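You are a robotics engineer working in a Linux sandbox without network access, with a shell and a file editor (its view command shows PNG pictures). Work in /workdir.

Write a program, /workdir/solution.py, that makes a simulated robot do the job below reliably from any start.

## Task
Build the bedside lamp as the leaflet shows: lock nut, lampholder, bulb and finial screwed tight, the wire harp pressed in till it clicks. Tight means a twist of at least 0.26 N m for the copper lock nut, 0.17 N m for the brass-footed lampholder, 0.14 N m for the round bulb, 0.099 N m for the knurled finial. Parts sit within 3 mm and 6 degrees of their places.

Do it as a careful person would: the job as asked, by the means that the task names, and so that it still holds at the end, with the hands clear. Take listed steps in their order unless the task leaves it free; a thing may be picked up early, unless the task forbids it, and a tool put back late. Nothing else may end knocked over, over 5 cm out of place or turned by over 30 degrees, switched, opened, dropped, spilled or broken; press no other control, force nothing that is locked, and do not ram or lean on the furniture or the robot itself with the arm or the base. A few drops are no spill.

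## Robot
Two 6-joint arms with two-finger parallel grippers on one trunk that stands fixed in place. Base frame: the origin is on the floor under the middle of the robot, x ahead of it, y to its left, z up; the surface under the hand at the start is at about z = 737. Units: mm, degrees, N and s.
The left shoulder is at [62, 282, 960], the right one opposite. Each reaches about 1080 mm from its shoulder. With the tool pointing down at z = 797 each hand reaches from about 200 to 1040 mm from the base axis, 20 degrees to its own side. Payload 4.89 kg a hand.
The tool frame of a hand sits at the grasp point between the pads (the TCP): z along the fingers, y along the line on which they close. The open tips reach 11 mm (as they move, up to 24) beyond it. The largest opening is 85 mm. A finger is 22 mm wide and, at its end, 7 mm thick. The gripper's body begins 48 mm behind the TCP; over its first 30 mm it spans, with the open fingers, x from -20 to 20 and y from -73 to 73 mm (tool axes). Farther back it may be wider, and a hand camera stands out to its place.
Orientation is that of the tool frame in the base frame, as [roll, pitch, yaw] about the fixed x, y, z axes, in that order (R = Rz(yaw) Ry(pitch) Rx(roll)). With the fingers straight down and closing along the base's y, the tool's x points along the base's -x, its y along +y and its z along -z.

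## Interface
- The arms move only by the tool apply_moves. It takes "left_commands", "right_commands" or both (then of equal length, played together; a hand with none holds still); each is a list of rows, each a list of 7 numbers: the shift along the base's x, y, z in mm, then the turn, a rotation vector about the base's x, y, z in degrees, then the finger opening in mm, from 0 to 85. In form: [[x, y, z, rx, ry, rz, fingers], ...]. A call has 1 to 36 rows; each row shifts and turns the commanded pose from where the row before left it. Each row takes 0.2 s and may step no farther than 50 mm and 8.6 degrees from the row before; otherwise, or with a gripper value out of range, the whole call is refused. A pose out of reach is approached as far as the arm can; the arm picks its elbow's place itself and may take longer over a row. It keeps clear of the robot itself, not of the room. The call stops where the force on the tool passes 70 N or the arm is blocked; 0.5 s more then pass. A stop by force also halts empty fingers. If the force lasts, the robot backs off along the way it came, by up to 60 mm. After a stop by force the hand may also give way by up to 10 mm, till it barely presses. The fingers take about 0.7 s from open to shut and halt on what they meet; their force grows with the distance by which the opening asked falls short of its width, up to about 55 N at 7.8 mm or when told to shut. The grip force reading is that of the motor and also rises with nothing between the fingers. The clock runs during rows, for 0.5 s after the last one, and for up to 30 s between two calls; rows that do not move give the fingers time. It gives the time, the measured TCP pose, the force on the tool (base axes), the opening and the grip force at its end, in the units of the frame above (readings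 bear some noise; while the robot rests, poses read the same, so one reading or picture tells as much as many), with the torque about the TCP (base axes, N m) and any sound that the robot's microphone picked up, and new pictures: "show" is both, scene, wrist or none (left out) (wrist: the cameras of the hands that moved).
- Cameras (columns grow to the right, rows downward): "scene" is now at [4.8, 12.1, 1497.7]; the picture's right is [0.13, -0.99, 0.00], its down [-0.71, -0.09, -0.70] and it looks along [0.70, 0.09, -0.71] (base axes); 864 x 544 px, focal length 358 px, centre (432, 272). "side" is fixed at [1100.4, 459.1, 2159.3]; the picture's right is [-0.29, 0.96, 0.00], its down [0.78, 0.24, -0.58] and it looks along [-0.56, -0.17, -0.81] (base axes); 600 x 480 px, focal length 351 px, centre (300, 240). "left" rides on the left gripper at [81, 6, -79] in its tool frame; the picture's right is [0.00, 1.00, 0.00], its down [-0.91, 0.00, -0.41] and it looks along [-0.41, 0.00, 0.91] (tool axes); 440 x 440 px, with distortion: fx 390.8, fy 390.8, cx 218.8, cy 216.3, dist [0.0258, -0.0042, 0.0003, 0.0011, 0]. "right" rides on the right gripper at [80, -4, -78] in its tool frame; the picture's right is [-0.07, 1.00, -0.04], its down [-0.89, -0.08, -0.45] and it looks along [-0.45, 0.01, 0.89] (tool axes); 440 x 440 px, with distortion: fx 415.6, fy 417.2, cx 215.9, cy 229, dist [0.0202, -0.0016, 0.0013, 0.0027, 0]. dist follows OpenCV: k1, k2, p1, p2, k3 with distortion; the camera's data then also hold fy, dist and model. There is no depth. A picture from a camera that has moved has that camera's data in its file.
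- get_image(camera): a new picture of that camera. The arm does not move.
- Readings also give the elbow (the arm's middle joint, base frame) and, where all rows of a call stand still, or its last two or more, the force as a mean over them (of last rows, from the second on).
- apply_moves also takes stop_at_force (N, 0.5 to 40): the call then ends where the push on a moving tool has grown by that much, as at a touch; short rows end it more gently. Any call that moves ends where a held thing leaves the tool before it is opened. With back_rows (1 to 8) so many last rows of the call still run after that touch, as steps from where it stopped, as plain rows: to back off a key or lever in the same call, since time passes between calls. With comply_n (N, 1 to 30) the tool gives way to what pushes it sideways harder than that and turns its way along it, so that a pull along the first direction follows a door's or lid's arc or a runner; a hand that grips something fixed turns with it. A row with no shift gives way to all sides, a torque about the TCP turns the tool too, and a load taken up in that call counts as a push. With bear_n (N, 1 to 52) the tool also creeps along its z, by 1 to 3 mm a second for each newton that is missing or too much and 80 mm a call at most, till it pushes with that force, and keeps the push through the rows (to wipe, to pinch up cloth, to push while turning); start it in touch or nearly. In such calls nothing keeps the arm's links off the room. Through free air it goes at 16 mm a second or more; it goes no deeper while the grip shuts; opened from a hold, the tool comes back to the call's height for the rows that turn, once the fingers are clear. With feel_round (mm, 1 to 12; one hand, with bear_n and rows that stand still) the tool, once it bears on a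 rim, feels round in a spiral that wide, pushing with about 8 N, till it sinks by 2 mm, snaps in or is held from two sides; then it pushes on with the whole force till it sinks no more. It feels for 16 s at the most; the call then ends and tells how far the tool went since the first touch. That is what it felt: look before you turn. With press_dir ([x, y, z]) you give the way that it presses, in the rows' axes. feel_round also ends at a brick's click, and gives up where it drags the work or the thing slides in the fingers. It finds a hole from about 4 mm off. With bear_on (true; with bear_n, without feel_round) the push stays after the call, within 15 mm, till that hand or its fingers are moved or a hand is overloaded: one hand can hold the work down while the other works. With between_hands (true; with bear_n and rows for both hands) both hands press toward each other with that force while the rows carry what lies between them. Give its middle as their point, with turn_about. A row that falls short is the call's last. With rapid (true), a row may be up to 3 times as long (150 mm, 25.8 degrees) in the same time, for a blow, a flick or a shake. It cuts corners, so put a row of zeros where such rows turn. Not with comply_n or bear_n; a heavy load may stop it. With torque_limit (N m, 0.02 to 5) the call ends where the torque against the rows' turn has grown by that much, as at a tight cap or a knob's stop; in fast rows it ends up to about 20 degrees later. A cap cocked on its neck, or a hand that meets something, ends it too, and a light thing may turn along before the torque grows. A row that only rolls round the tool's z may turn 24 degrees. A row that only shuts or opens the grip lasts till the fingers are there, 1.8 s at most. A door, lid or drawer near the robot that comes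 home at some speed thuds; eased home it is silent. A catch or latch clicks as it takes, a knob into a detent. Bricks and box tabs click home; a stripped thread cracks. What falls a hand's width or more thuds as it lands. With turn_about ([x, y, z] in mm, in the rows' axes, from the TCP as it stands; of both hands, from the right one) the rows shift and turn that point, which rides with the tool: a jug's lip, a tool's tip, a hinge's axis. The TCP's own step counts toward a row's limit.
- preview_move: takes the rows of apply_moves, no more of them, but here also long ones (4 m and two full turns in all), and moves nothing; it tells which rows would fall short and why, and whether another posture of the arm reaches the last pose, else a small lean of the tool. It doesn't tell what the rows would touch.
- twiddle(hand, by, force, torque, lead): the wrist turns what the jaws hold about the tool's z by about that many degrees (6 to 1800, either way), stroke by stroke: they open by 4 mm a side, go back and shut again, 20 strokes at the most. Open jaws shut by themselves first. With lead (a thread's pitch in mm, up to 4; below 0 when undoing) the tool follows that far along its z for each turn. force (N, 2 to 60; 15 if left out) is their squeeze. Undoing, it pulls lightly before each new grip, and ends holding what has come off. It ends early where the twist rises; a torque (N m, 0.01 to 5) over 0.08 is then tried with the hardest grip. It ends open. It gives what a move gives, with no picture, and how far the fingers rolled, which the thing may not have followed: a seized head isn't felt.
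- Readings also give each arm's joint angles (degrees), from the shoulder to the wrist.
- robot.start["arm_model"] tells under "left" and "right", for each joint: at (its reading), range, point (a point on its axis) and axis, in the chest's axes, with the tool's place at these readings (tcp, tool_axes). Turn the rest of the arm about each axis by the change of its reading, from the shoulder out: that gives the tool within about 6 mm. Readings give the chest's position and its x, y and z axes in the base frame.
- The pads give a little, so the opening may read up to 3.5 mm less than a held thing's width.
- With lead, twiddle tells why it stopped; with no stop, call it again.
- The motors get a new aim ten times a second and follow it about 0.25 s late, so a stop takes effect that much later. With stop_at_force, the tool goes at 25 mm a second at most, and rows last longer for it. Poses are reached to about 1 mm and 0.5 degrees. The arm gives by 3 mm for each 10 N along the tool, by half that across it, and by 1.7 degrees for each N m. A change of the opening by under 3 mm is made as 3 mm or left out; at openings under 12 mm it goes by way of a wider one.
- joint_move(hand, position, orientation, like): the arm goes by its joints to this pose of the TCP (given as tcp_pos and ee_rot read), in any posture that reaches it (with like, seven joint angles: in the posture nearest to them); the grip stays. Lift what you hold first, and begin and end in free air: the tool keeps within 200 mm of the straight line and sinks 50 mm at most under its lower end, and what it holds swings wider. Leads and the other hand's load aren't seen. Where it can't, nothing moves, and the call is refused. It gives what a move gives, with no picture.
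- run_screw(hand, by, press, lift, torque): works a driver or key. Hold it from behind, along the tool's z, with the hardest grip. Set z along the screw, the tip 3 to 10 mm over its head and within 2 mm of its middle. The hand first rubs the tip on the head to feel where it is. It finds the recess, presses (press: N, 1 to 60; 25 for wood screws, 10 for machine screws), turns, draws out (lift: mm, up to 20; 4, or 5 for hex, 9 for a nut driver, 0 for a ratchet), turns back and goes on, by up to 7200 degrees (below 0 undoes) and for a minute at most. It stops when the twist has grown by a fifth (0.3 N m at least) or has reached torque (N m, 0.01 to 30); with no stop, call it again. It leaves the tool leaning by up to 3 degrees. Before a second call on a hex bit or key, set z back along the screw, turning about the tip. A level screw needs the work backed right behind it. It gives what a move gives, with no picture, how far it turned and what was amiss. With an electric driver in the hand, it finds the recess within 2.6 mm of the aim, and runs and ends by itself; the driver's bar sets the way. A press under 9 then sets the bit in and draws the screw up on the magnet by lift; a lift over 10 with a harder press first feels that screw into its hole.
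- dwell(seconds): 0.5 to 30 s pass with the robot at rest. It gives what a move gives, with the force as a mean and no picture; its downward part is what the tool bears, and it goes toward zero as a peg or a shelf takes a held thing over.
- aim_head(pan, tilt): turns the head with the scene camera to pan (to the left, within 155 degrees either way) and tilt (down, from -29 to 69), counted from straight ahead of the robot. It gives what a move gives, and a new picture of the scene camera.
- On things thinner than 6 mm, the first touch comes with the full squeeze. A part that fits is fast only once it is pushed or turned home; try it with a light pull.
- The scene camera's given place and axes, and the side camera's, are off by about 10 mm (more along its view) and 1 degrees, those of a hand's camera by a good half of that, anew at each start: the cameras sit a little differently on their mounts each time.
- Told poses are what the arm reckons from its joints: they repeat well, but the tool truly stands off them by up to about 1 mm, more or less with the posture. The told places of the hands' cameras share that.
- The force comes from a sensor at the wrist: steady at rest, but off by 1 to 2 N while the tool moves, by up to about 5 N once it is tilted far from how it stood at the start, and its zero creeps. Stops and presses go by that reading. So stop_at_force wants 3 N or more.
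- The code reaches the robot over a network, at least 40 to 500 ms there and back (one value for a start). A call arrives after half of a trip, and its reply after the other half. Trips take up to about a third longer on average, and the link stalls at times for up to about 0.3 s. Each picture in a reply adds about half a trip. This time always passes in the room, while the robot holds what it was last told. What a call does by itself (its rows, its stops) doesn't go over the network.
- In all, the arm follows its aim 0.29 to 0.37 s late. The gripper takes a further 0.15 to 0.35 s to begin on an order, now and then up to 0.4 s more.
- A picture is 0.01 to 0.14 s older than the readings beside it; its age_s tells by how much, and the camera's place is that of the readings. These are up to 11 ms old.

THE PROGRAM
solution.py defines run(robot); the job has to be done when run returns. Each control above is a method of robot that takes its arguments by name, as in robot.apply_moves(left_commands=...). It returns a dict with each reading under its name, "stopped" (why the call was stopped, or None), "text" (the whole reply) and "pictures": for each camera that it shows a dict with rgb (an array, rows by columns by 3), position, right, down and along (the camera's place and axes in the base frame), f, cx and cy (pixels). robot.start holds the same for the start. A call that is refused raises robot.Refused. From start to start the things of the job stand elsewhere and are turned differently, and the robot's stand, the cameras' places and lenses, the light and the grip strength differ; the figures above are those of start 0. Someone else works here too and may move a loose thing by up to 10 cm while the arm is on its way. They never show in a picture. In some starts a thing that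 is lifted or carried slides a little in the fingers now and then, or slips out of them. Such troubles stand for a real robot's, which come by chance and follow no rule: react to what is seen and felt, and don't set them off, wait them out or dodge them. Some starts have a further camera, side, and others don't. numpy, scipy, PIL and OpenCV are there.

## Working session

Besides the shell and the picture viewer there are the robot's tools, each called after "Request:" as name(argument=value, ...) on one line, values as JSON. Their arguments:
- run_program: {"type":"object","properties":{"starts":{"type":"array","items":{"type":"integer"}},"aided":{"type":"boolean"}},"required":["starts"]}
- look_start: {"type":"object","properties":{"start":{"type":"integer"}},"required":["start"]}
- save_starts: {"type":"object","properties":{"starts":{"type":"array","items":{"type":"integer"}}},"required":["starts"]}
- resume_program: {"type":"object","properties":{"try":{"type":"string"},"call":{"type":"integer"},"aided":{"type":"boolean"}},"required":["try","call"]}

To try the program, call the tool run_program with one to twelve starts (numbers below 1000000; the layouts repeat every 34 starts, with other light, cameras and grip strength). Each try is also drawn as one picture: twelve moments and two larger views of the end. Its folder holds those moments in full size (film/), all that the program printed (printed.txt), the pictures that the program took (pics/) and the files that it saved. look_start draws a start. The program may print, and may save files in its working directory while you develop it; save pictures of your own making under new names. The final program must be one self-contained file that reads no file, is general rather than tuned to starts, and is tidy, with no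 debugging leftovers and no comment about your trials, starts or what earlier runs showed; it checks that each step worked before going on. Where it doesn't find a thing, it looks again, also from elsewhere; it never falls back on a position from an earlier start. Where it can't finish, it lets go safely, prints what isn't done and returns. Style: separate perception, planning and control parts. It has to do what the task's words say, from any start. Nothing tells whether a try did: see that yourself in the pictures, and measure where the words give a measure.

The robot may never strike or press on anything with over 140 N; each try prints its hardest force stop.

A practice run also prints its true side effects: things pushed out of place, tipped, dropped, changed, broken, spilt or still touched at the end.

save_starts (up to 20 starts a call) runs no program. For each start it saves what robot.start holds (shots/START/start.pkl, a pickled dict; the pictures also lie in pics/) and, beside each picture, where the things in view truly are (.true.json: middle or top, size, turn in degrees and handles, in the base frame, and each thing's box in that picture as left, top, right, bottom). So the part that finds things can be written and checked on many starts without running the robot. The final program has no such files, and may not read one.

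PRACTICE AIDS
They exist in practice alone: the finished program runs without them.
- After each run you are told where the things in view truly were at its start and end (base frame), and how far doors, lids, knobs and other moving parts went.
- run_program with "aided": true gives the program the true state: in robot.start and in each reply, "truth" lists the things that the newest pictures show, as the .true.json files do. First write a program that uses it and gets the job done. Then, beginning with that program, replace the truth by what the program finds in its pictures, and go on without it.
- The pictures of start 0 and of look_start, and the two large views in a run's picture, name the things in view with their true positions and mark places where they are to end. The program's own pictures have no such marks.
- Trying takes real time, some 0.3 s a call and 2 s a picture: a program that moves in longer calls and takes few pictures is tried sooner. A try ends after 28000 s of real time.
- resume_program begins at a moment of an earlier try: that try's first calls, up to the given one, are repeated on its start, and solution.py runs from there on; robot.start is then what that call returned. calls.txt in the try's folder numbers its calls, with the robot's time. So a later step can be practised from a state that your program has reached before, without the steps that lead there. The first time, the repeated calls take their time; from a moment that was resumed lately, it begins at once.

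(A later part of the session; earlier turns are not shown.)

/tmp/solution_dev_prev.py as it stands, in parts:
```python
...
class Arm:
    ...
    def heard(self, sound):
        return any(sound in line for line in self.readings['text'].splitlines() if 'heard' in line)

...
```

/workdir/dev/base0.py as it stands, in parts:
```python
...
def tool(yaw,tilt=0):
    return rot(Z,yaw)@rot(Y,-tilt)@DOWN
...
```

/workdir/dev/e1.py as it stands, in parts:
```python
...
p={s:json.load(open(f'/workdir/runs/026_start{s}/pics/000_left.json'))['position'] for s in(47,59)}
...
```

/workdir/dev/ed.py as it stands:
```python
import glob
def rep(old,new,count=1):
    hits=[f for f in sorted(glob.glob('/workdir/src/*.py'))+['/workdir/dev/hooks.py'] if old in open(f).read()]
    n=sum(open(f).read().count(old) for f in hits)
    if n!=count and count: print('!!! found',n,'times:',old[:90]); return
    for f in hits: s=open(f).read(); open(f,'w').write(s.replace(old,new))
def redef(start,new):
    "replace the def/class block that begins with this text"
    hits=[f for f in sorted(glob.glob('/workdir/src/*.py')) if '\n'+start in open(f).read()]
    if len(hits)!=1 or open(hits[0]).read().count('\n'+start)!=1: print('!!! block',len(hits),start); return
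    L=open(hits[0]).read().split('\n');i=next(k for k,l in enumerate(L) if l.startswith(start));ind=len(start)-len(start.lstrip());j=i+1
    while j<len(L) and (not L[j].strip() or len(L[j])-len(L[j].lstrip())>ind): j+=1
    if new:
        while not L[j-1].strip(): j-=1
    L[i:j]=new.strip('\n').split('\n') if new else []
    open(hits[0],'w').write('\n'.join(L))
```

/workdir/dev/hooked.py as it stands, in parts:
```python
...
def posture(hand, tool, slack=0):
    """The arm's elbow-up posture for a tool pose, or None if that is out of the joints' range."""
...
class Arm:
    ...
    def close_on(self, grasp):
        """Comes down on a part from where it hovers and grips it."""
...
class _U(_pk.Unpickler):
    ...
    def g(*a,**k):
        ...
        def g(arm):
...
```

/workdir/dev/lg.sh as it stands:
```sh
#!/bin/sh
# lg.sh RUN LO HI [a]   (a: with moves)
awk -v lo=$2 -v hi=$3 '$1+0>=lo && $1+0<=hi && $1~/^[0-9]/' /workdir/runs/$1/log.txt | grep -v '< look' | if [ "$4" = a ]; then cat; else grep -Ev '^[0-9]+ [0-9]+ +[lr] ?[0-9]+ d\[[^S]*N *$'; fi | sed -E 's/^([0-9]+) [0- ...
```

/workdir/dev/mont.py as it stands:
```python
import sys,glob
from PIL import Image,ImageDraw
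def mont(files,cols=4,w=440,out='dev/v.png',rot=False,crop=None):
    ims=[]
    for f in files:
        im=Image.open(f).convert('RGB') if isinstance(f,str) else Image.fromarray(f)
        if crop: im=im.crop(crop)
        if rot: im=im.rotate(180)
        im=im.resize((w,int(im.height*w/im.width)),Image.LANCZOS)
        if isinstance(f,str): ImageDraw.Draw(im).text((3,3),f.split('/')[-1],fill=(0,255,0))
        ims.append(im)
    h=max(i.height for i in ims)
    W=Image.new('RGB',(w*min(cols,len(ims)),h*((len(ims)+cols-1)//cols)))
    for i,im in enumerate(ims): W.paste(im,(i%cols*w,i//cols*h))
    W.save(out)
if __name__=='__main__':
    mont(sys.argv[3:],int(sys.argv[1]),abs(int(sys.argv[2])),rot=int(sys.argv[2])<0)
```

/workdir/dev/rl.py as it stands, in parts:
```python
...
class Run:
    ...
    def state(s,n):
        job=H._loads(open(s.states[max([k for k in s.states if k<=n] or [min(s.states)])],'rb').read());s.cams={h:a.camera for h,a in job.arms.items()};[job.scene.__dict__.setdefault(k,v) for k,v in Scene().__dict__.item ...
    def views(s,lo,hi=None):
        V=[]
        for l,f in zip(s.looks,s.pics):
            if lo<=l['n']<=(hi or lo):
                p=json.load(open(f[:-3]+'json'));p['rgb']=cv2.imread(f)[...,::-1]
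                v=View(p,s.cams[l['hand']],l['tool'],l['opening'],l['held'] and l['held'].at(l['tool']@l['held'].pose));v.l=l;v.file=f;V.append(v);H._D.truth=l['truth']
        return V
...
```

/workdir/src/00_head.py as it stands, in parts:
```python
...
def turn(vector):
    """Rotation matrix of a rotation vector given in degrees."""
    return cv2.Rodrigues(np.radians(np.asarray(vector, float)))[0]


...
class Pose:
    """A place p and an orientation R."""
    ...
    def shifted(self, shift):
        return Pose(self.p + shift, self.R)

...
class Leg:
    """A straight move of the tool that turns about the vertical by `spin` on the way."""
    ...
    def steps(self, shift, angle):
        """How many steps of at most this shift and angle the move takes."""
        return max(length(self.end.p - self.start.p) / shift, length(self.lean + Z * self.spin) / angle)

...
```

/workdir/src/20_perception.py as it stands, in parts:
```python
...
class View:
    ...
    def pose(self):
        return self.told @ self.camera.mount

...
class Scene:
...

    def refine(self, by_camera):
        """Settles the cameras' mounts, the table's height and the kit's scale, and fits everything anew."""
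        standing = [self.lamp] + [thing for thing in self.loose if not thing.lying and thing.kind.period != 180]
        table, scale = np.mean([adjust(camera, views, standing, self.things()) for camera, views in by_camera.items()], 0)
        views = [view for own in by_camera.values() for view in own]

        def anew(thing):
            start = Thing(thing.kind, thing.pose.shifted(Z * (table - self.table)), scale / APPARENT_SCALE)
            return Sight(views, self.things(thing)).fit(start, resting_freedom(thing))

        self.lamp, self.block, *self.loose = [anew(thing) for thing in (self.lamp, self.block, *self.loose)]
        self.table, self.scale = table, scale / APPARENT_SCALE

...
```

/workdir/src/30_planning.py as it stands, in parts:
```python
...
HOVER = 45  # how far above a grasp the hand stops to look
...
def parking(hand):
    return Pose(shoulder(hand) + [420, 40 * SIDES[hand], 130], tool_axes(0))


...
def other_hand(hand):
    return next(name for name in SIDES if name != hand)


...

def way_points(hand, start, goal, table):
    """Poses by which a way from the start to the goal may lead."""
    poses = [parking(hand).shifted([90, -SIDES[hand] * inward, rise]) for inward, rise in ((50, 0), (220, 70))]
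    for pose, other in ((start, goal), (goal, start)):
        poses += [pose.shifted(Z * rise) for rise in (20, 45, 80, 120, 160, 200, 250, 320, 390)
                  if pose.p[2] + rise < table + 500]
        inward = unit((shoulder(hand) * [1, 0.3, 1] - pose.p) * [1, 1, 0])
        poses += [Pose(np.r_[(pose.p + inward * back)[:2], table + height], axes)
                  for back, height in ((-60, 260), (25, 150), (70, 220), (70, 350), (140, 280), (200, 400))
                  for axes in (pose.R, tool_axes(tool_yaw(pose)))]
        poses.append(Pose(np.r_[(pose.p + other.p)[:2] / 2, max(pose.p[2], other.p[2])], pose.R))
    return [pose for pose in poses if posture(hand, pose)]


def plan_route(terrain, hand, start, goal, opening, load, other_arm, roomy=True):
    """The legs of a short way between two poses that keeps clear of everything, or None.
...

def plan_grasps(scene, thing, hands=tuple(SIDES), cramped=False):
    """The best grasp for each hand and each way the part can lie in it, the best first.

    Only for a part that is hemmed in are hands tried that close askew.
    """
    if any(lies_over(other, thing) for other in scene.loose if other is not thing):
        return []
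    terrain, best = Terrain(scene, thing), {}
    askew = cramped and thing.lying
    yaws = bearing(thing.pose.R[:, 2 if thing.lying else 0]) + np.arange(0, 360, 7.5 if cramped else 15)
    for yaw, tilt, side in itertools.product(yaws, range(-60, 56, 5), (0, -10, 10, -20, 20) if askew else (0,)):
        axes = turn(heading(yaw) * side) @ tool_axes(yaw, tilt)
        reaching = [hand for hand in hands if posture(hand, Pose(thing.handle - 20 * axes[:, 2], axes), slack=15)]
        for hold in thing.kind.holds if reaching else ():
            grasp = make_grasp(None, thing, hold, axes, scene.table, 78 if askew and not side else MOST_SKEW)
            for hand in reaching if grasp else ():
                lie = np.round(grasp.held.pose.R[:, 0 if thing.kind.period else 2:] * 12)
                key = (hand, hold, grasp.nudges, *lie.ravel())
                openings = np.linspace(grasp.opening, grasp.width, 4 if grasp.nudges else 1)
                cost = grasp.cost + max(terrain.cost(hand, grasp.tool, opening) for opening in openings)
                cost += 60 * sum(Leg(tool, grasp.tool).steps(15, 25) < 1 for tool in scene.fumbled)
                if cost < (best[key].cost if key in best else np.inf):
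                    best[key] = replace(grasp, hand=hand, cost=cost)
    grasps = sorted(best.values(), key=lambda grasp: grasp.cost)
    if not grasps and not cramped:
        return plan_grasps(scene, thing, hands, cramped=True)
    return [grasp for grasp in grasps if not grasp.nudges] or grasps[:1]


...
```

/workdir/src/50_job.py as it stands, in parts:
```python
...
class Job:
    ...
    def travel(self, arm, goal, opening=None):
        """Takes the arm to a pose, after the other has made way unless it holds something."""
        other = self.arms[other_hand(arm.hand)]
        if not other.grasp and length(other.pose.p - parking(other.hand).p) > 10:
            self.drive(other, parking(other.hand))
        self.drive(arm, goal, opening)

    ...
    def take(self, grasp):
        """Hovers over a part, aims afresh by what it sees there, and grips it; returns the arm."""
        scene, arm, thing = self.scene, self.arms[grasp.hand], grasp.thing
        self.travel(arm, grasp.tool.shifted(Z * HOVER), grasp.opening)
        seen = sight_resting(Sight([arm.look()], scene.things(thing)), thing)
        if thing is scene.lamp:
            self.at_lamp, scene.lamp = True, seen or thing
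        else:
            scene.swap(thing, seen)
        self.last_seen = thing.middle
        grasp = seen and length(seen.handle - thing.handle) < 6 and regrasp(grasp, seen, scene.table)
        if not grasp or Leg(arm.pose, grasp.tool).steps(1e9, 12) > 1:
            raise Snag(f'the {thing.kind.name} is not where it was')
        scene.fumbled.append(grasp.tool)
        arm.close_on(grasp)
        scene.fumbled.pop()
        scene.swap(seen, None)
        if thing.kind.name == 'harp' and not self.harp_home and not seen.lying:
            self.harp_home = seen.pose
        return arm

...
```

```bash
cd /workdir; cat > /tmp/e7.py <<'E'
from ed import *
rep('''        poses.append(Pose(np.r_[(pose.p + other.p)''','''        if not free_to_rise(hand, pose, table):
            poses += [pose.shifted(turn(Z * yaw) @ inward * way + Z * rise)
                      for yaw in (-85, -55, 55, 85) for way, rise in ((70, 0), (130, 30))]
        poses.append(Pose(np.r_[(pose.p + other.p)''')
rep('''def way_points(hand, start, goal, table):''','''def free_to_rise(hand, tool, table):
    """Whether the arm is long enough to lift the tool straight up over the loose parts."""
    return bool(posture(hand, Pose(np.r_[tool.p[:2], max(tool.p[2], table + 210)], tool.R)))


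def way_points(hand, start, goal, table):''')
rep('''    grasps = sorted(best.values(), key=lambda grasp: grasp.cost)
''','''    grasps = with_way_out(terrain, sorted(best.values(), key=lambda grasp: grasp.cost))
''')
rep('''def plan_grasps(scene, thing, hands''','''def with_way_out(terrain, grasps):
    """Those of the grasps to which a route leads. Grasps that are much alike share a verdict."""
    verdicts = []

    def has_route(grasp):
        hand, other = grasp.hand, other_hand(grasp.hand)
        for known, verdict in verdicts:
            if known.hand == hand and Leg(known.tool, grasp.tool).steps(15, 12) < 1:
                return verdict
        waiting = terrain.waiting_arm or posture(other, parking(other))
        verdicts.append((grasp, plan_route(terrain, hand, grasp.tool.shifted(Z * HOVER), parking(hand), grasp.opening,
                                           None, waiting.spheres)))
        return verdicts[-1][1]

    return [grasp for grasp in grasps if free_to_rise(grasp.hand, grasp.tool, terrain.table) or has_route(grasp)]


def plan_grasps(scene, thing, hands''')
rep('''        scene, arm, thing = self.scene, self.arms[grasp.hand], grasp.thing
        self.travel(arm, grasp.tool.shifted(Z * HOVER), grasp.opening)
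''','''        scene, arm, thing = self.scene, self.arms[grasp.hand], grasp.thing
        with scene.trying(grasp.tool):
            self.travel(arm, grasp.tool.shifted(Z * HOVER), grasp.opening)
''')
rep('''        scene.fumbled.append(grasp.tool)
        arm.close_on(grasp)
        scene.fumbled.pop()
''','''        with scene.trying(grasp.tool):
            arm.close_on(grasp)
''')
rep('''    def refine(self, by_camera):''','''    @contextmanager
    def trying(self, tool):
        """Keeps the tool pose in mind as a bad one unless what is tried goes well."""
        self.fumbled.append(tool)
        yield
        self.fumbled.remove(tool)

    def refine(self, by_camera):''')
E
dev/py /tmp/e7.py; sed -n 1,30p src/00_head.py; grep -n "^class Pose" -B1 -A6 src/00_head.py
```

```text
"""Builds the bedside lamp with a two-armed robot.

Sections: geometry, models (parts, hand, arm), perception, planning, control and the job.
Units are mm, degrees, N and N m; poses are in the robot's base frame unless said otherwise.
"""
import copy
import heapq
import itertools
import re
from collections import Counter
from dataclasses import dataclass, field, replace
from functools import cached_property, lru_cache, partial

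import cv2
import numpy as np
from scipy.ndimage import median_filter
from scipy.optimize import least_squares
from scipy.spatial.distance import cdist
from scipy.spatial.transform import Rotation

# ======================================================================================
# Geometry
# ======================================================================================

X, Y, Z = np.eye(3)


def first(pair):
    return pair[0]

78-
79:class Pose:
80-    """A place p and an orientation R."""
81-
82-    def __init__(self, p=(0, 0, 0), R=None):
83-        self.p = np.array(p, float)
84-        self.R = np.eye(3) if R is None else R
85-
```

```bash
cd /workdir; cat > /tmp/e8.py <<'E'
from ed import *
rep("from collections import Counter\nfrom dataclasses","from collections import Counter\nfrom contextlib import contextmanager\nfrom dataclasses")
rep('''        verdicts.append((grasp, plan_route(terrain, hand, grasp.tool.shifted(Z * HOVER), parking(hand), grasp.opening,
                                           None, waiting.spheres)))
''','''        above, load = grasp.tool.shifted(Z * HOVER), None if grasp.thing.kind.name == 'foot' else grasp.held
        verdicts.append((grasp, plan_route(terrain, hand, above, parking(hand), grasp.opening, load, waiting.spheres)))
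''')
E
dev/py /tmp/e8.py; cat > dev/t5.py <<'E'
from rl import *
R=Run('029_start71'); job=R.state(220); sc=job.scene
for th in sc.loose:
    t=time.time(); G=plan_grasps(sc,th); print(th.kind.name,f'{time.time()-t:.1f}s',len(G),[(g.hand,round(g.lean),round(g.cost)) for g in G[:4]])
E
dev/py dev/t5.py; export W=170; n=$(grep -m1 "TEST drop" runs/029_start59/log.txt | cut -d' ' -f1); dev/lg.sh 029_start59 $n 1100 | grep -vE "> (sweep|build|put_back)|track|sight_resting [sf]" | head -50
```

```text
shade 4.6s 110 [('left', 40, 1), ('left', 35, 2), ('left', 30, 3), ('left', 25, 4)]
harp 8.3s 738 [('left', 36, 1), ('left', 31, 1), ('left', 26, 1), ('right', 51, 1)]
nut 1.4s 36 [('left', 0, 25), ('left', 5, 27), ('left', 5, 28), ('left', 10, 29)]
lampholder 0.4s 15 [('left', 125, 8), ('left', 120, 9), ('left', 115, 10), ('left', 110, 11)]
saddle 5.0s 718 [('right', 50, 53), ('left', 0, 60), ('left', 0, 60), ('right', 0, 61)]
sleeve 1.9s 6 [('right', 20, 56), ('right', 20, 56), ('right', 25, 57), ('right', 25, 57)]
finial 0.5s 34 [('left', 104, 5), ('left', 99, 5), ('right', 104, 6), ('right', 99, 6)]
bulb 1.0s 334 [('right', 55, 30), ('right', 92, 30), ('right', 96, 30), ('right', 105, 30)]
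591 > put_on 
591 TEST drop
593 r 1 d[0 0 0 0 0 0] g40.0 -> [773.1 -77.9 1027.1] F[1 -0.8 -0.8] Tz0.14 w40.0 0.1N heard: thud
594 !!SNAG in put_on test drop
603 < find harp 0.64 harp mid[783.6 -77 745.6] tilt86.0 dir-2 ERR[1.6 0 1.6] Ttilt86 Tyaw-91.0
603 > sight_saddle 
611 < locate_lamp 0.61 moved[0.2 -0 -0.2] foot mid[737.9 119 868.1] tilt0.0 dir22 ERR[-0.1 -1 41.1] Ttilt0 Tyaw106.0
611 < turn_to_saddle 21.8 -> 21.9 true [-158.0]
611 < plan_part right harp tool [849.3 -78.7 767.5] ax[0 0 -57.3] yaw178.5 lean86 cost68 held[129.3 -0 26.3] goal [583.8 -177 741.7] ax[57.1 -1.5 4] yaw88.5
611 > take right harp tool [849.3 -78.7 767.5] ax[0 0 -57.3] yaw178.5 lean86 cost68 held[129.3 -0 26.3]
615 < sight_resting harp mid[783.9 -75.5 745.6] tilt86.1 dir-2 ERR[1.9 1.5 1.6] Ttilt86 Tyaw-91.0
619 > set_down 
620 r21 d[-136.4 -102.6 -14.5 0 0 0.4] g0.0 -> [843.8 -81.8 856.4] F[0.7 0.3 -0.4] Tz0.04 w0.0 58.7N STOP:row 7 (right held thing left the tool; the co
620 !!SNAG in set_down stopped in row 7 (right hand): the held thing left the tool; the commanded pose is now the measured one
668 < find harp 0.40 harp mid[838.1 -101.9 745.7] tilt86.0 dir138 ERR[1.1 3.1 -10.3] Ttilt100 Tyaw-132.0
668 < find harp 0.40 harp mid[838.1 -101.9 745.7] tilt86.0 dir138 ERR[1.1 3.1 -10.3] Ttilt100 Tyaw-132.0
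668 > confirm ['harp']
674 < find harp 0.21 harp mid[838.8 -102 745.4] tilt86.1 dir139 ERR[1.8 3 -10.6] Ttilt100 Tyaw-132.0
674 < find harp 0.14 harp mid[1023.1 -70.7 745.8] tilt86.0 dir-83 ERR[186.1 34.3 -10.2] Ttilt100 Tyaw-132.0
674 < find harp 0.14 harp mid[1023.1 -70.7 745.8] tilt86.0 dir-83 ERR[186.1 34.3 -10.2] Ttilt100 Tyaw-132.0
711 < find harp 0.08 harp mid[943.9 -172.2 745.7] tilt86.0 dir-94 ERR[106.9 -67.2 -10.3] Ttilt100 Tyaw-132.0 (17.3s)
711 < find harp 0.08 harp mid[943.9 -172.2 745.7] tilt86.0 dir-94 ERR[106.9 -67.2 -10.3] Ttilt100 Tyaw-132.0 (17.3s)
716 < find harp 0.05 harp mid[649.7 -209.9 745.8] tilt86.0 dir179 ERR[-187.3 -104.9 -10.2] Ttilt100 Tyaw-132.0
716 < find harp 0.05 harp mid[649.7 -209.9 745.8] tilt86.0 dir179 ERR[-187.3 -104.9 -10.2] Ttilt100 Tyaw-132.0
720 < find harp 0.05 harp mid[824.5 -211.5 745.8] tilt86.0 dir4 ERR[-12.5 -106.5 -10.2] Ttilt100 Tyaw-132.0
720 < find harp 0.05 harp mid[824.5 -211.5 745.8] tilt86.0 dir4 ERR[-12.5 -106.5 -10.2] Ttilt100 Tyaw-132.0
724 < find harp 0.00 None
724 < find harp 0.00 None
728 < find harp 0.04 harp mid[804.9 -177 745.9] tilt86.0 dir-24 ERR[-32.1 -72 -10.1] Ttilt100 Tyaw-132.0
728 < find harp 0.04 harp mid[804.9 -177 745.9] tilt86.0 dir-24 ERR[-32.1 -72 -10.1] Ttilt100 Tyaw-132.0
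732 < find harp 0.07 harp mid[941.9 -166.9 745.8] tilt86.0 dir-98 ERR[104.9 -61.9 -10.2] Ttilt100 Tyaw-132.0
732 < find harp 0.07 harp mid[941.9 -166.9 745.8] tilt86.0 dir-98 ERR[104.9 -61.9 -10.2] Ttilt100 Tyaw-132.0
736 < find harp 0.00 None
736 < find harp 0.00 None
741 < find harp 0.00 None
741 < find harp 0.00 None
745 < find harp 0.04 harp mid[940.3 112 745.8] tilt86.0 dir95 ERR[103.3 217 -10.2] Ttilt100 Tyaw-132.0
745 < find harp 0.04 harp mid[940.3 112 745.8] tilt86.0 dir95 ERR[103.3 217 -10.2] Ttilt100 Tyaw-132.0
749 < find harp 0.00 None
749 < find harp 0.00 None
753 < find harp 0.03 harp mid[646 291.6 745.7] tilt85.9 dir86 ERR[-191 396.6 -10.3] Ttilt100 Tyaw-132.0
753 < find harp 0.03 harp mid[646 291.6 745.7] tilt85.9 dir86 ERR[-191 396.6 -10.3] Ttilt100 Tyaw-132.0
758 < find harp 0.01 harp mid[832.1 169.3 745.8] tilt86.0 dir-118 ERR[-4.9 274.3 -10.2] Ttilt100 Tyaw-132.0
758 < find harp 0.01 harp mid[832.1 169.3 745.8] tilt86.0 dir-118 ERR[-4.9 274.3 -10.2] Ttilt100 Tyaw-132.0
762 < find harp 0.00 None
762 < find harp 0.00 None
766 < find harp 0.07 harp mid[623.4 397.1 745.8] tilt86.1 dir85 ERR[-213.6 502.1 -10.2] Ttilt100 Tyaw-132.0
766 < find harp 0.07 harp mid[623.4 397.1 745.8] tilt86.1 dir85 ERR[-213.6 502.1 -10.2] Ttilt100 Tyaw-132.0
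770 < find harp 0.06 harp mid[876.4 475.2 745.8] tilt86.0 dir174 ERR[39.4 580.2 -10.2] Ttilt100 Tyaw-132.0
770 < find harp 0.06 harp mid[876.4 475.2 745.8] tilt86.0 dir174 ERR[39.4 580.2 -10.2] Ttilt100 Tyaw-132.0
```

```bash
cd /workdir; export W=150; dev/lg.sh 029_start59 616 620 a | grep -v SNAG;  dev/lg.sh 029_start59 770 1100 | grep -E "SNAG|plan_part|sight_load|sight_resting harp|enter|find harp 0.[3-9]" | uniq | tail -26; n=$(grep -m1 "did not click" runs/029_start59/log.txt | cut -d' ' -f1); dev/lg.sh 029_start59 $((n-12)) $n a | awk 'NR%2==0'
```

```text
616 r 2 d[0.2 0.9 0 0 0 -0.4] g16.2 -> [849.8 -77.4 812.2] F[-0.4 -0.8 -0.1] Tz0.04 w16.4 0.0N 
617 r15 d[0 0 -45 0 0 0] g16.2 stop4 -> [850 -77.6 767.5] F[-0.2 -0.2 -0.4] Tz0.05 w16.4 0.0N 
618 r 1 d[0 0 0 0 0 0] g0.0 -> [850 -77.6 767.6] F[-0.4 -0.5 -0.3] Tz0.05 w5.3 68.7N 
619 r 7 d[0 0 45 0 0 0] g0.0 -> [849.6 -77.5 812.1] F[-0.2 -0.6 -1.1] Tz0.01 w5.3 69.4N 
619 > set_down 
620 r21 d[-136.4 -102.6 -14.5 0 0 0.4] g0.0 -> [843.8 -81.8 856.4] F[0.7 0.3 -0.4] Tz0.04 w0.0 58.7N STOP:row 7 (right held thing left the tool; the c
620 > put_back 
809 < sight_resting harp mid[836.7 -90.3 745.7] tilt86.5 dir140 ERR[-1.3 17.7 -10.3] Ttilt100 Tyaw-133.0
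813 !!SNAG in take the fingers did not close on the harp
854 < sight_resting harp mid[838.8 -103.8 746.1] tilt86.6 dir139 ERR[0.8 4.2 -9.9] Ttilt100 Tyaw-133.0
861 < plan_part right harp tool [783.3 -55.1 767.6] ax[14.7 -12.9 -53.8] yaw138.8 lean67 cost125 held[-120.6 -0 70.8] goal None
865 < sight_resting harp mid[836.8 -91.2 746.2] tilt87.0 dir139 ERR[-1.2 16.8 -9.8] Ttilt100 Tyaw-133.0
865 !!SNAG in take the harp is not where it was
872 < plan_part right harp tool [781.1 -42.8 767.2] ax[14.8 -12.8 -53.8] yaw139.0 lean67 cost125 held[-120.9 -0 69.9] goal None
875 < sight_resting harp mid[836.7 -90.2 746.2] tilt87.0 dir138 ERR[-1.3 17.8 -9.8] Ttilt100 Tyaw-133.0
879 !!SNAG in take the fingers did not close on the harp
886 < plan_part right harp tool [781.5 -41.1 767.2] ax[14.6 -13 -53.8] yaw-41.6 lean67 cost126 held[120.9 0 70] goal None
889 < sight_resting harp mid[832.2 -97.9 745.6] tilt87.4 dir130 ERR[-5.8 10.1 -10.4] Ttilt100 Tyaw-133.0
889 !!SNAG in take the harp is not where it was
928 < sight_resting harp mid[839.7 -106.4 745.9] tilt87.6 dir137 ERR[1.7 1.6 -10.1] Ttilt100 Tyaw-133.0
934 < plan_part right harp tool [793 -62.4 766.3] ax[-3.6 3.4 -57.1] yaw136.7 lean93 cost53 held[-129.5 -0 11.9] goal [711.1 -182.4 743.7] ax[-57.2 3.
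938 < sight_resting harp mid[838.2 -107.1 745.8] tilt87.6 dir133 ERR[0.2 0.9 -10.2] Ttilt100 Tyaw-133.0
944 < sight_load harp mid[647.5 -178.8 776.5] tilt87.4 dir177 ERR[-0.5 0.2 -10.5] Ttilt100 Tyaw-90.0
949 < sight_resting harp mid[652.2 -175.2 745.6] tilt87.8 dir177 ERR[-0.8 -0.2 1.6] Ttilt86 Tyaw-93.0
949 < plan_part left harp tool [580.1 -171.5 767.1] ax[14.8 -0.8 -55.3] yaw177.1 lean73 cost63 held[-125.2 -0 58.3] goal None
953 < sight_resting harp mid[650.6 -175.9 745.5] tilt88.0 dir177 ERR[-2.4 -0.9 1.5] Ttilt86 Tyaw-93.0
962 < sight_load harp mid[698.8 103 1086.7] tilt0.2 dir21 ERR[-1.2 1 0.7] Ttilt1 Tyaw23.0
965 < sight_load harp mid[738.1 118.6 977.2] tilt0.2 dir21 ERR[-0.9 0.6 1.2] Ttilt1 Tyaw23.0
965 > enter [738 118.9 905] ax[0 0 57.3] yaw21.9
983 < enter at [-0.3 -0.9 -5.2]
1009 !!SNAG in press_till_click the harp did not click
1014 < sight_load harp mid[647.9 -178.5 776.7] tilt87.9 dir157 ERR[-4.1 0.5 1.7] Ttilt86 Tyaw-111.0
1019 < sight_resting harp mid[649.8 -181.7 746.7] tilt88.3 dir157 ERR[-3.2 0.3 2.7] Ttilt86 Tyaw-113.0
998 l 3 d[-0.1 -0.2 -0.9 0 0 0] g0.0 -> [729.8 131.8 1028.7] F[-4.7 -2.2 11.7] Tz0.27 w5.3 70.1N 
1000 l 3 d[-0.3 -0.3 -0.9 0 0 0] g0.0 -> [729.3 131.2 1028.5] F[-5.1 -2.7 13.4] Tz0.25 w5.3 69.6N 
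1002 l 3 d[-0.3 -0.2 -0.9 0 0 0] g0.0 -> [727.7 130.1 1027.8] F[-6.5 -3.7 17.5] Tz0.26 w5.3 69.8N 
1004 l 3 d[-0.3 -0.6 -0.9 0 0 0] g0.0 -> [726.6 129.4 1026.9] F[-6.7 -4.1 20] Tz0.18 w5.3 70.2N 
1006 l 3 d[-0.4 -0.6 -0.9 0 0 0] g0.0 -> [725.9 128.3 1026.7] F[-7.7 -4.8 22.8] Tz0.17 w5.3 69.9N 
1008 l 3 d[-0.1 -0.4 -0.9 0 0 0] g0.0 -> [725.6 128 1026.5] F[-4.4 -2.9 25.4] Tz0.18 w5.3 69.9N 
1009 !!SNAG in press_till_click the harp did not click
1009 > put_back 
```

```bash
cd /workdir; for r in 029_start65 029_start66 029_start67 029_start68 029_start69 029_start70 029_start72 028_start60 028_start61 028_start62; do n=$(grep -m1 "heard.*snap" runs/$r/log.txt | cut -d' ' -f1); e=$(W=100 dev/lg.sh $r $((n-45)) $n | grep "< enter" | tail -1 | cut -d' ' -f1); s=$(W=100 dev/lg.sh $r $((n-65)) $n | grep "> enter" | tail -1 | cut -d' ' -f1); echo "$r enter $((e-s)) press $((n-e)) $(W=120 dev/lg.sh $r $((n-1)) $((n-1)) a | head -1 | sed 's/.*F\[/F[/')"; done; W=120 dev/lg.sh 029_start59 966 996 a | awk 'NR%2==0'
```

```text
029_start65 enter 6 press 10 F[-2.3 1.2 7.6] Tz-0.11 w18.0 86.9N 
029_start66 enter 3 press 6 F[0.9 -0.2 3.8] Tz0.04 w16.8 31.9N 
029_start67 enter 15 press 6 F[0.2 -2.3 3.7] Tz0.12 w16.5 84.1N 
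029_start68 enter 3 press 10 F[-1.1 0.2 7.6] Tz-0.02 w18.3 60.8N 
029_start69 enter 3 press 9 F[-4.8 0.2 11.1] Tz0.23 w17.3 39.5N 
029_start70 enter 3 press 9 F[-0.8 -0.7 9.2] Tz-0.12 w16.5 60.9N 
029_start72 enter 3 press 8 F[-0.6 -0.8 4.9] Tz0.04 w16.7 42.4N 
028_start60 enter 9 press 11 F[-1.8 -1.3 10.2] Tz-0.01 w18.0 50.7N 
028_start61 enter 3 press 9 F[-1.5 0.2 9.4] Tz-0.08 w16.8 50.9N 
028_start62 enter 3 press 8 F[0.8 -2.2 8.9] Tz0.11 w17.2 67.1N 
967 l 2 d[0 0 -5.5 0 0 0] g0.0 -> [731.4 136.1 1044.5] F[-1.3 -1.5 -2.1] Tz0.28 w5.3 69.5N 
969 l 3 d[0 0 3 0 0 0] g0.0 -> [731.1 136 1045.7] F[-1.2 -1.8 -2.8] Tz0.27 w5.3 69.5N 
971 l 9 d[0 0 -8 0 0 0] g0.0 stop4 -> [732.9 136.1 1042.5] F[-1.2 -1.1 -1] Tz0.26 w5.3 69.5N STOP:row 6 (left touch
973 l 2 d[-1.1 1.6 -0.8 -0.1 0 -0.1] g0.0 -> [732 137.6 1044.7] F[-1.3 -1.1 -2.5] Tz0.27 w5.3 69.8N 
975 l 3 d[0 0 3 0 0 0] g0.0 -> [731.8 137.8 1045.1] F[-1.7 -0.8 -2.7] Tz0.29 w5.3 69.8N 
977 l 9 d[0 0 -8 0 0 0] g0.0 stop4 -> [729.8 137.6 1042.3] F[-1.9 -1.3 -2.6] Tz0.43 w5.3 69.4N STOP:row 6 (left touch
979 l 2 d[-0.4 -1.3 -0.6 0.4 0 0.4] g0.0 -> [729.9 135.9 1045.2] F[-2.3 -1.7 -3.2] Tz0.42 w5.3 69.5N 
981 l 3 d[0 0 3 0 0 0] g0.0 -> [729.9 135.9 1045.5] F[-1.6 -1.2 -3.4] Tz0.32 w5.3 69.5N 
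983 l 9 d[0 0 -8 0 0 0] g0.0 stop4 -> [730.8 135 1036.6] F[-1.1 -1.8 -3.1] Tz0.34 w5.3 69.6N 
983 > press_till_click 
985 l 3 d[0.1 -0.2 -0.9 0 0 0] g0.0 -> [731 134.2 1034.4] F[-1 -1.4 -2.6] Tz0.38 w5.3 70.0N 
987 l 3 d[0.1 -0.2 -0.9 0 0 0] g0.0 -> [731.2 134.5 1033.4] F[-0.8 -1 -2.6] Tz0.29 w5.3 69.8N 
989 l 3 d[0.1 -0.2 -0.9 0 0 0] g0.0 -> [731.4 133.5 1031.4] F[-0.7 -0.8 -2.8] Tz0.31 w5.3 69.5N 
991 l 3 d[0.1 -0.2 -0.9 0 0 0] g0.0 -> [731.3 133.7 1030.3] F[-1.4 -1.5 0] Tz0.28 w5.3 69.7N 
993 l 3 d[0.1 0 -0.9 0 0 0] g0.0 -> [730.8 132.8 1029.9] F[-1.6 -0.6 2.2] Tz0.21 w5.3 69.4N 
995 l 3 d[0 -0.2 -0.9 0 0 0] g0.0 -> [731 132.6 1029.4] F[-3.5 -1.5 5.1] Tz0.33 w5.3 70.0N 
```

```bash
cd /workdir; for r in 029_start67 028_start60; do n=$(grep -m1 "heard.*snap" runs/$r/log.txt | cut -d' ' -f1); W=130 dev/lg.sh $r $((n-15)) $((n+1)) a | sed -E 's/ [lr] ?[0-9]+ d\[.*->//; s/Tz.*N//; s/STOP.*/STOP/' | tr '\n' ';' ; echo; done;  W=130 dev/lg.sh 029_start59 980 1011 a | sed -E 's/ [lr] ?[0-9]+ d\[.*->//; s/Tz.*N//; s/STOP.*/STOP/' | tr '\n' ';'; grep -c "heard.*snap" runs/02[0-8]_start59/log.txt; cat > dev/t6.py <<'E'
from rl import *
R=Run('029_start59'); job=R.state(965); sc=job.scene
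ims=[]
for v in R.views(960,965)+R.views(1014):
    ims.append(cv2.resize(np.clip(255*(v.rgb[::-1,::-1]/255.)**.6,0,255).astype('u1'),(660,660)))
mont(ims[-2:],2,660)
E
dev/py dev/t6.py
```

```text
637 [709.5 31.7 1032.1] F[1 -0.7 0]  STOP;638 [709.5 31.8 1034.9] F[0.6 -0.7 -1.2]  ;639 [709 33.7 1032.9] F[1.1 -0.2 -1.2]  ;640 [708.4 33.5 1031.8] F[0.7 -0.6 -1.1]  STOP;641 [708.4 33.4 1034.7] F[0.9 -0.9 -2]  ;642 [707.3 33.5 1032.7] F[0.2 -0.7 -2.1]  ;643 [707.5 33.4 1031.9] F[0.4 -0.6 -0.8]  STOP;644 [707.5 33.3 1034.7] F[0.9 -1.2 -1.6]  ;645 [706.8 31.1 1032.7] F[0.9 -0.7 -2]  ;646 [706.9 31.3 1025.1] F[1.4 0 -1.1]  ;646 < enter at [-2 -0.2 -4.9];646 > press_till_click ;647 [707.1 31.7 1023.1] F[0.7 -0.6 -1.2]  ;648 [707 31.6 1022] F[1 -0.5 -1.1]  ;649 [707.2 32.2 1021.2] F[1.6 -1.9 -0.6]  ;650 [707 31.8 1020.9] F[1.1 -1.4 2.3]  ;651 [707.6 32.2 1020.8] F[0.2 -2.3 3.7]  ;652 [707.2 32 1019.9] F[-1.7 -3.2 4.5]  heard: snap;653 [707 31.5 1019.8] F[0.5 -1.5 2.6]  ;653 < press_till_click None;
847 [753.9 138.7 1060.6] F[0 0.4 0.5]  ;848 [753.6 138.6 1058.2] F[-0.2 0.8 1.2]  STOP;849 [753.7 138.7 1060.9] F[0.3 0.6 0.3]  ;850 [752.4 140.8 1060.9] F[0.2 0.6 0.1]  ;851 [753 140.6 1052.3] F[-0.5 0.2 0.6]  ;851 < enter at [1 0.9 -5.2];851 > press_till_click ;852 [752.9 141.2 1051.1] F[-0.3 -0.4 0.7]  ;853 [752.7 142.1 1049.8] F[0 0 0.6]  ;854 [752.8 141.9 1048.9] F[0 0.7 0.4]  ;855 [753.7 143 1047.1] F[-0.3 0.4 0.8]  ;856 [753.4 142.6 1046.4] F[-0.5 0.7 2.2]  ;857 [753.2 142.9 1046.3] F[-0.7 -0.6 4.7]  ;858 [753.6 143.2 1046.3] F[-1.3 -0.5 6.8]  ;859 [753.1 143.3 1045.6] F[-0.2 -0.4 7.2]  ;860 [752.8 143.3 1045.5] F[-0.6 -0.7 8.6]  ;861 [753.2 143.3 1045.5] F[-1.8 -1.3 10.2]  ;862 [752.3 142.2 1045.1] F[-2.9 -3.9 12.3]  heard: snap;863 [751.7 140.4 1045.1] F[-1.4 -2.6 6.6]  ;863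 < press_till_click None;
980 [729.6 136.2 1042.6] F[-1.5 -0.9 -1.9]  STOP;981 [729.9 135.9 1045.5] F[-1.6 -1.2 -3.4]  ;982 [730.6 134.9 1044.4] F[-1.1 -1.3 -3]  ;983 [730.8 135 1036.6] F[-1.1 -1.8 -3.1]  ;983 < enter at [-0.3 -0.9 -5.2];983 > press_till_click ;984 [730.9 135.2 1035.7] F[-1.3 -2.3 -3.3]  ;985 [731 134.2 1034.4] F[-1 -1.4 -2.6]  ;986 [731.2 134.5 1033.3] F[-0.9 -1 -2.8]  ;987 [731.2 134.5 1033.4] F[-0.8 -1 -2.6]  ;988 [731.1 134.4 1032.5] F[-0.9 -0.9 -3]  ;989 [731.4 133.5 1031.4] F[-0.7 -0.8 -2.8]  ;990 [731.5 133.6 1030.3] F[-0.8 -0.8 -2.8]  ;991 [731.3 133.7 1030.3] F[-1.4 -1.5 0]  ;992 [730.8 132.8 1029.9] F[-1.8 -0.3 2.2]  ;993 [730.8 132.8 1029.9] F[-1.6 -0.6 2.2]  ;994 [730.8 132.6 1029.3] F[-2.8 -1.6 4.8]  ;995 [731 132.6 1029.4] F[-3.5 -1.5 5.1]  ;996 [731 132.5 1029.3] F[-4.3 -1.7 7.3]  ;997 [730.5 132.1 1029.1] F[-4.2 -1.9 9.3]  ;998 [729.8 131.8 1028.7] F[-4.7 -2.2 11.7]  ;999 [729.2 131.3 1028.6] F[-5.3 -2.4 13.5]  ;1000 [729.3 131.2 1028.5] F[-5.1 -2.7 13.4]  ;1001 [728.2 130.8 1028] F[-5.4 -2.3 15.4]  ;1002 [727.7 130.1 1027.8] F[-6.5 -3.7 17.5]  ;1003 [727.3 130.2 1027.6] F[-6.7 -4.6 17.7]  ;1004 [726.6 129.4 1026.9] F[-6.7 -4.1 20]  ;1005 [725.9 128.4 1026.8] F[-7 -4.5 19.9]  ;1006 [725.9 128.3 1026.7] F[-7.7 -4.8 22.8]  ;1007 [725.5 128 1026.5] F[-4.3 -2.9 25.2]  ;1008 [725.6 128 1026.5] F[-4.4 -2.9 25.4]  ;1009 [725.7 128.1 1026.6] F[-3.9 -3.8 16.2]  ;1009 !!SNAG in press_till_click the harp did not click;1009 > withdraw ;1009 > put_back ;1010 [725.7 128.2 1026.6] F[-4.5 -3.5 16.5]  ;1011 [727.4 129.2 1031] F[-0.2 -0.7 -3.2]  ;1011 > set_down ;runs/026_start59/log.txt:0
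runs/028_start59/log.txt:0
```

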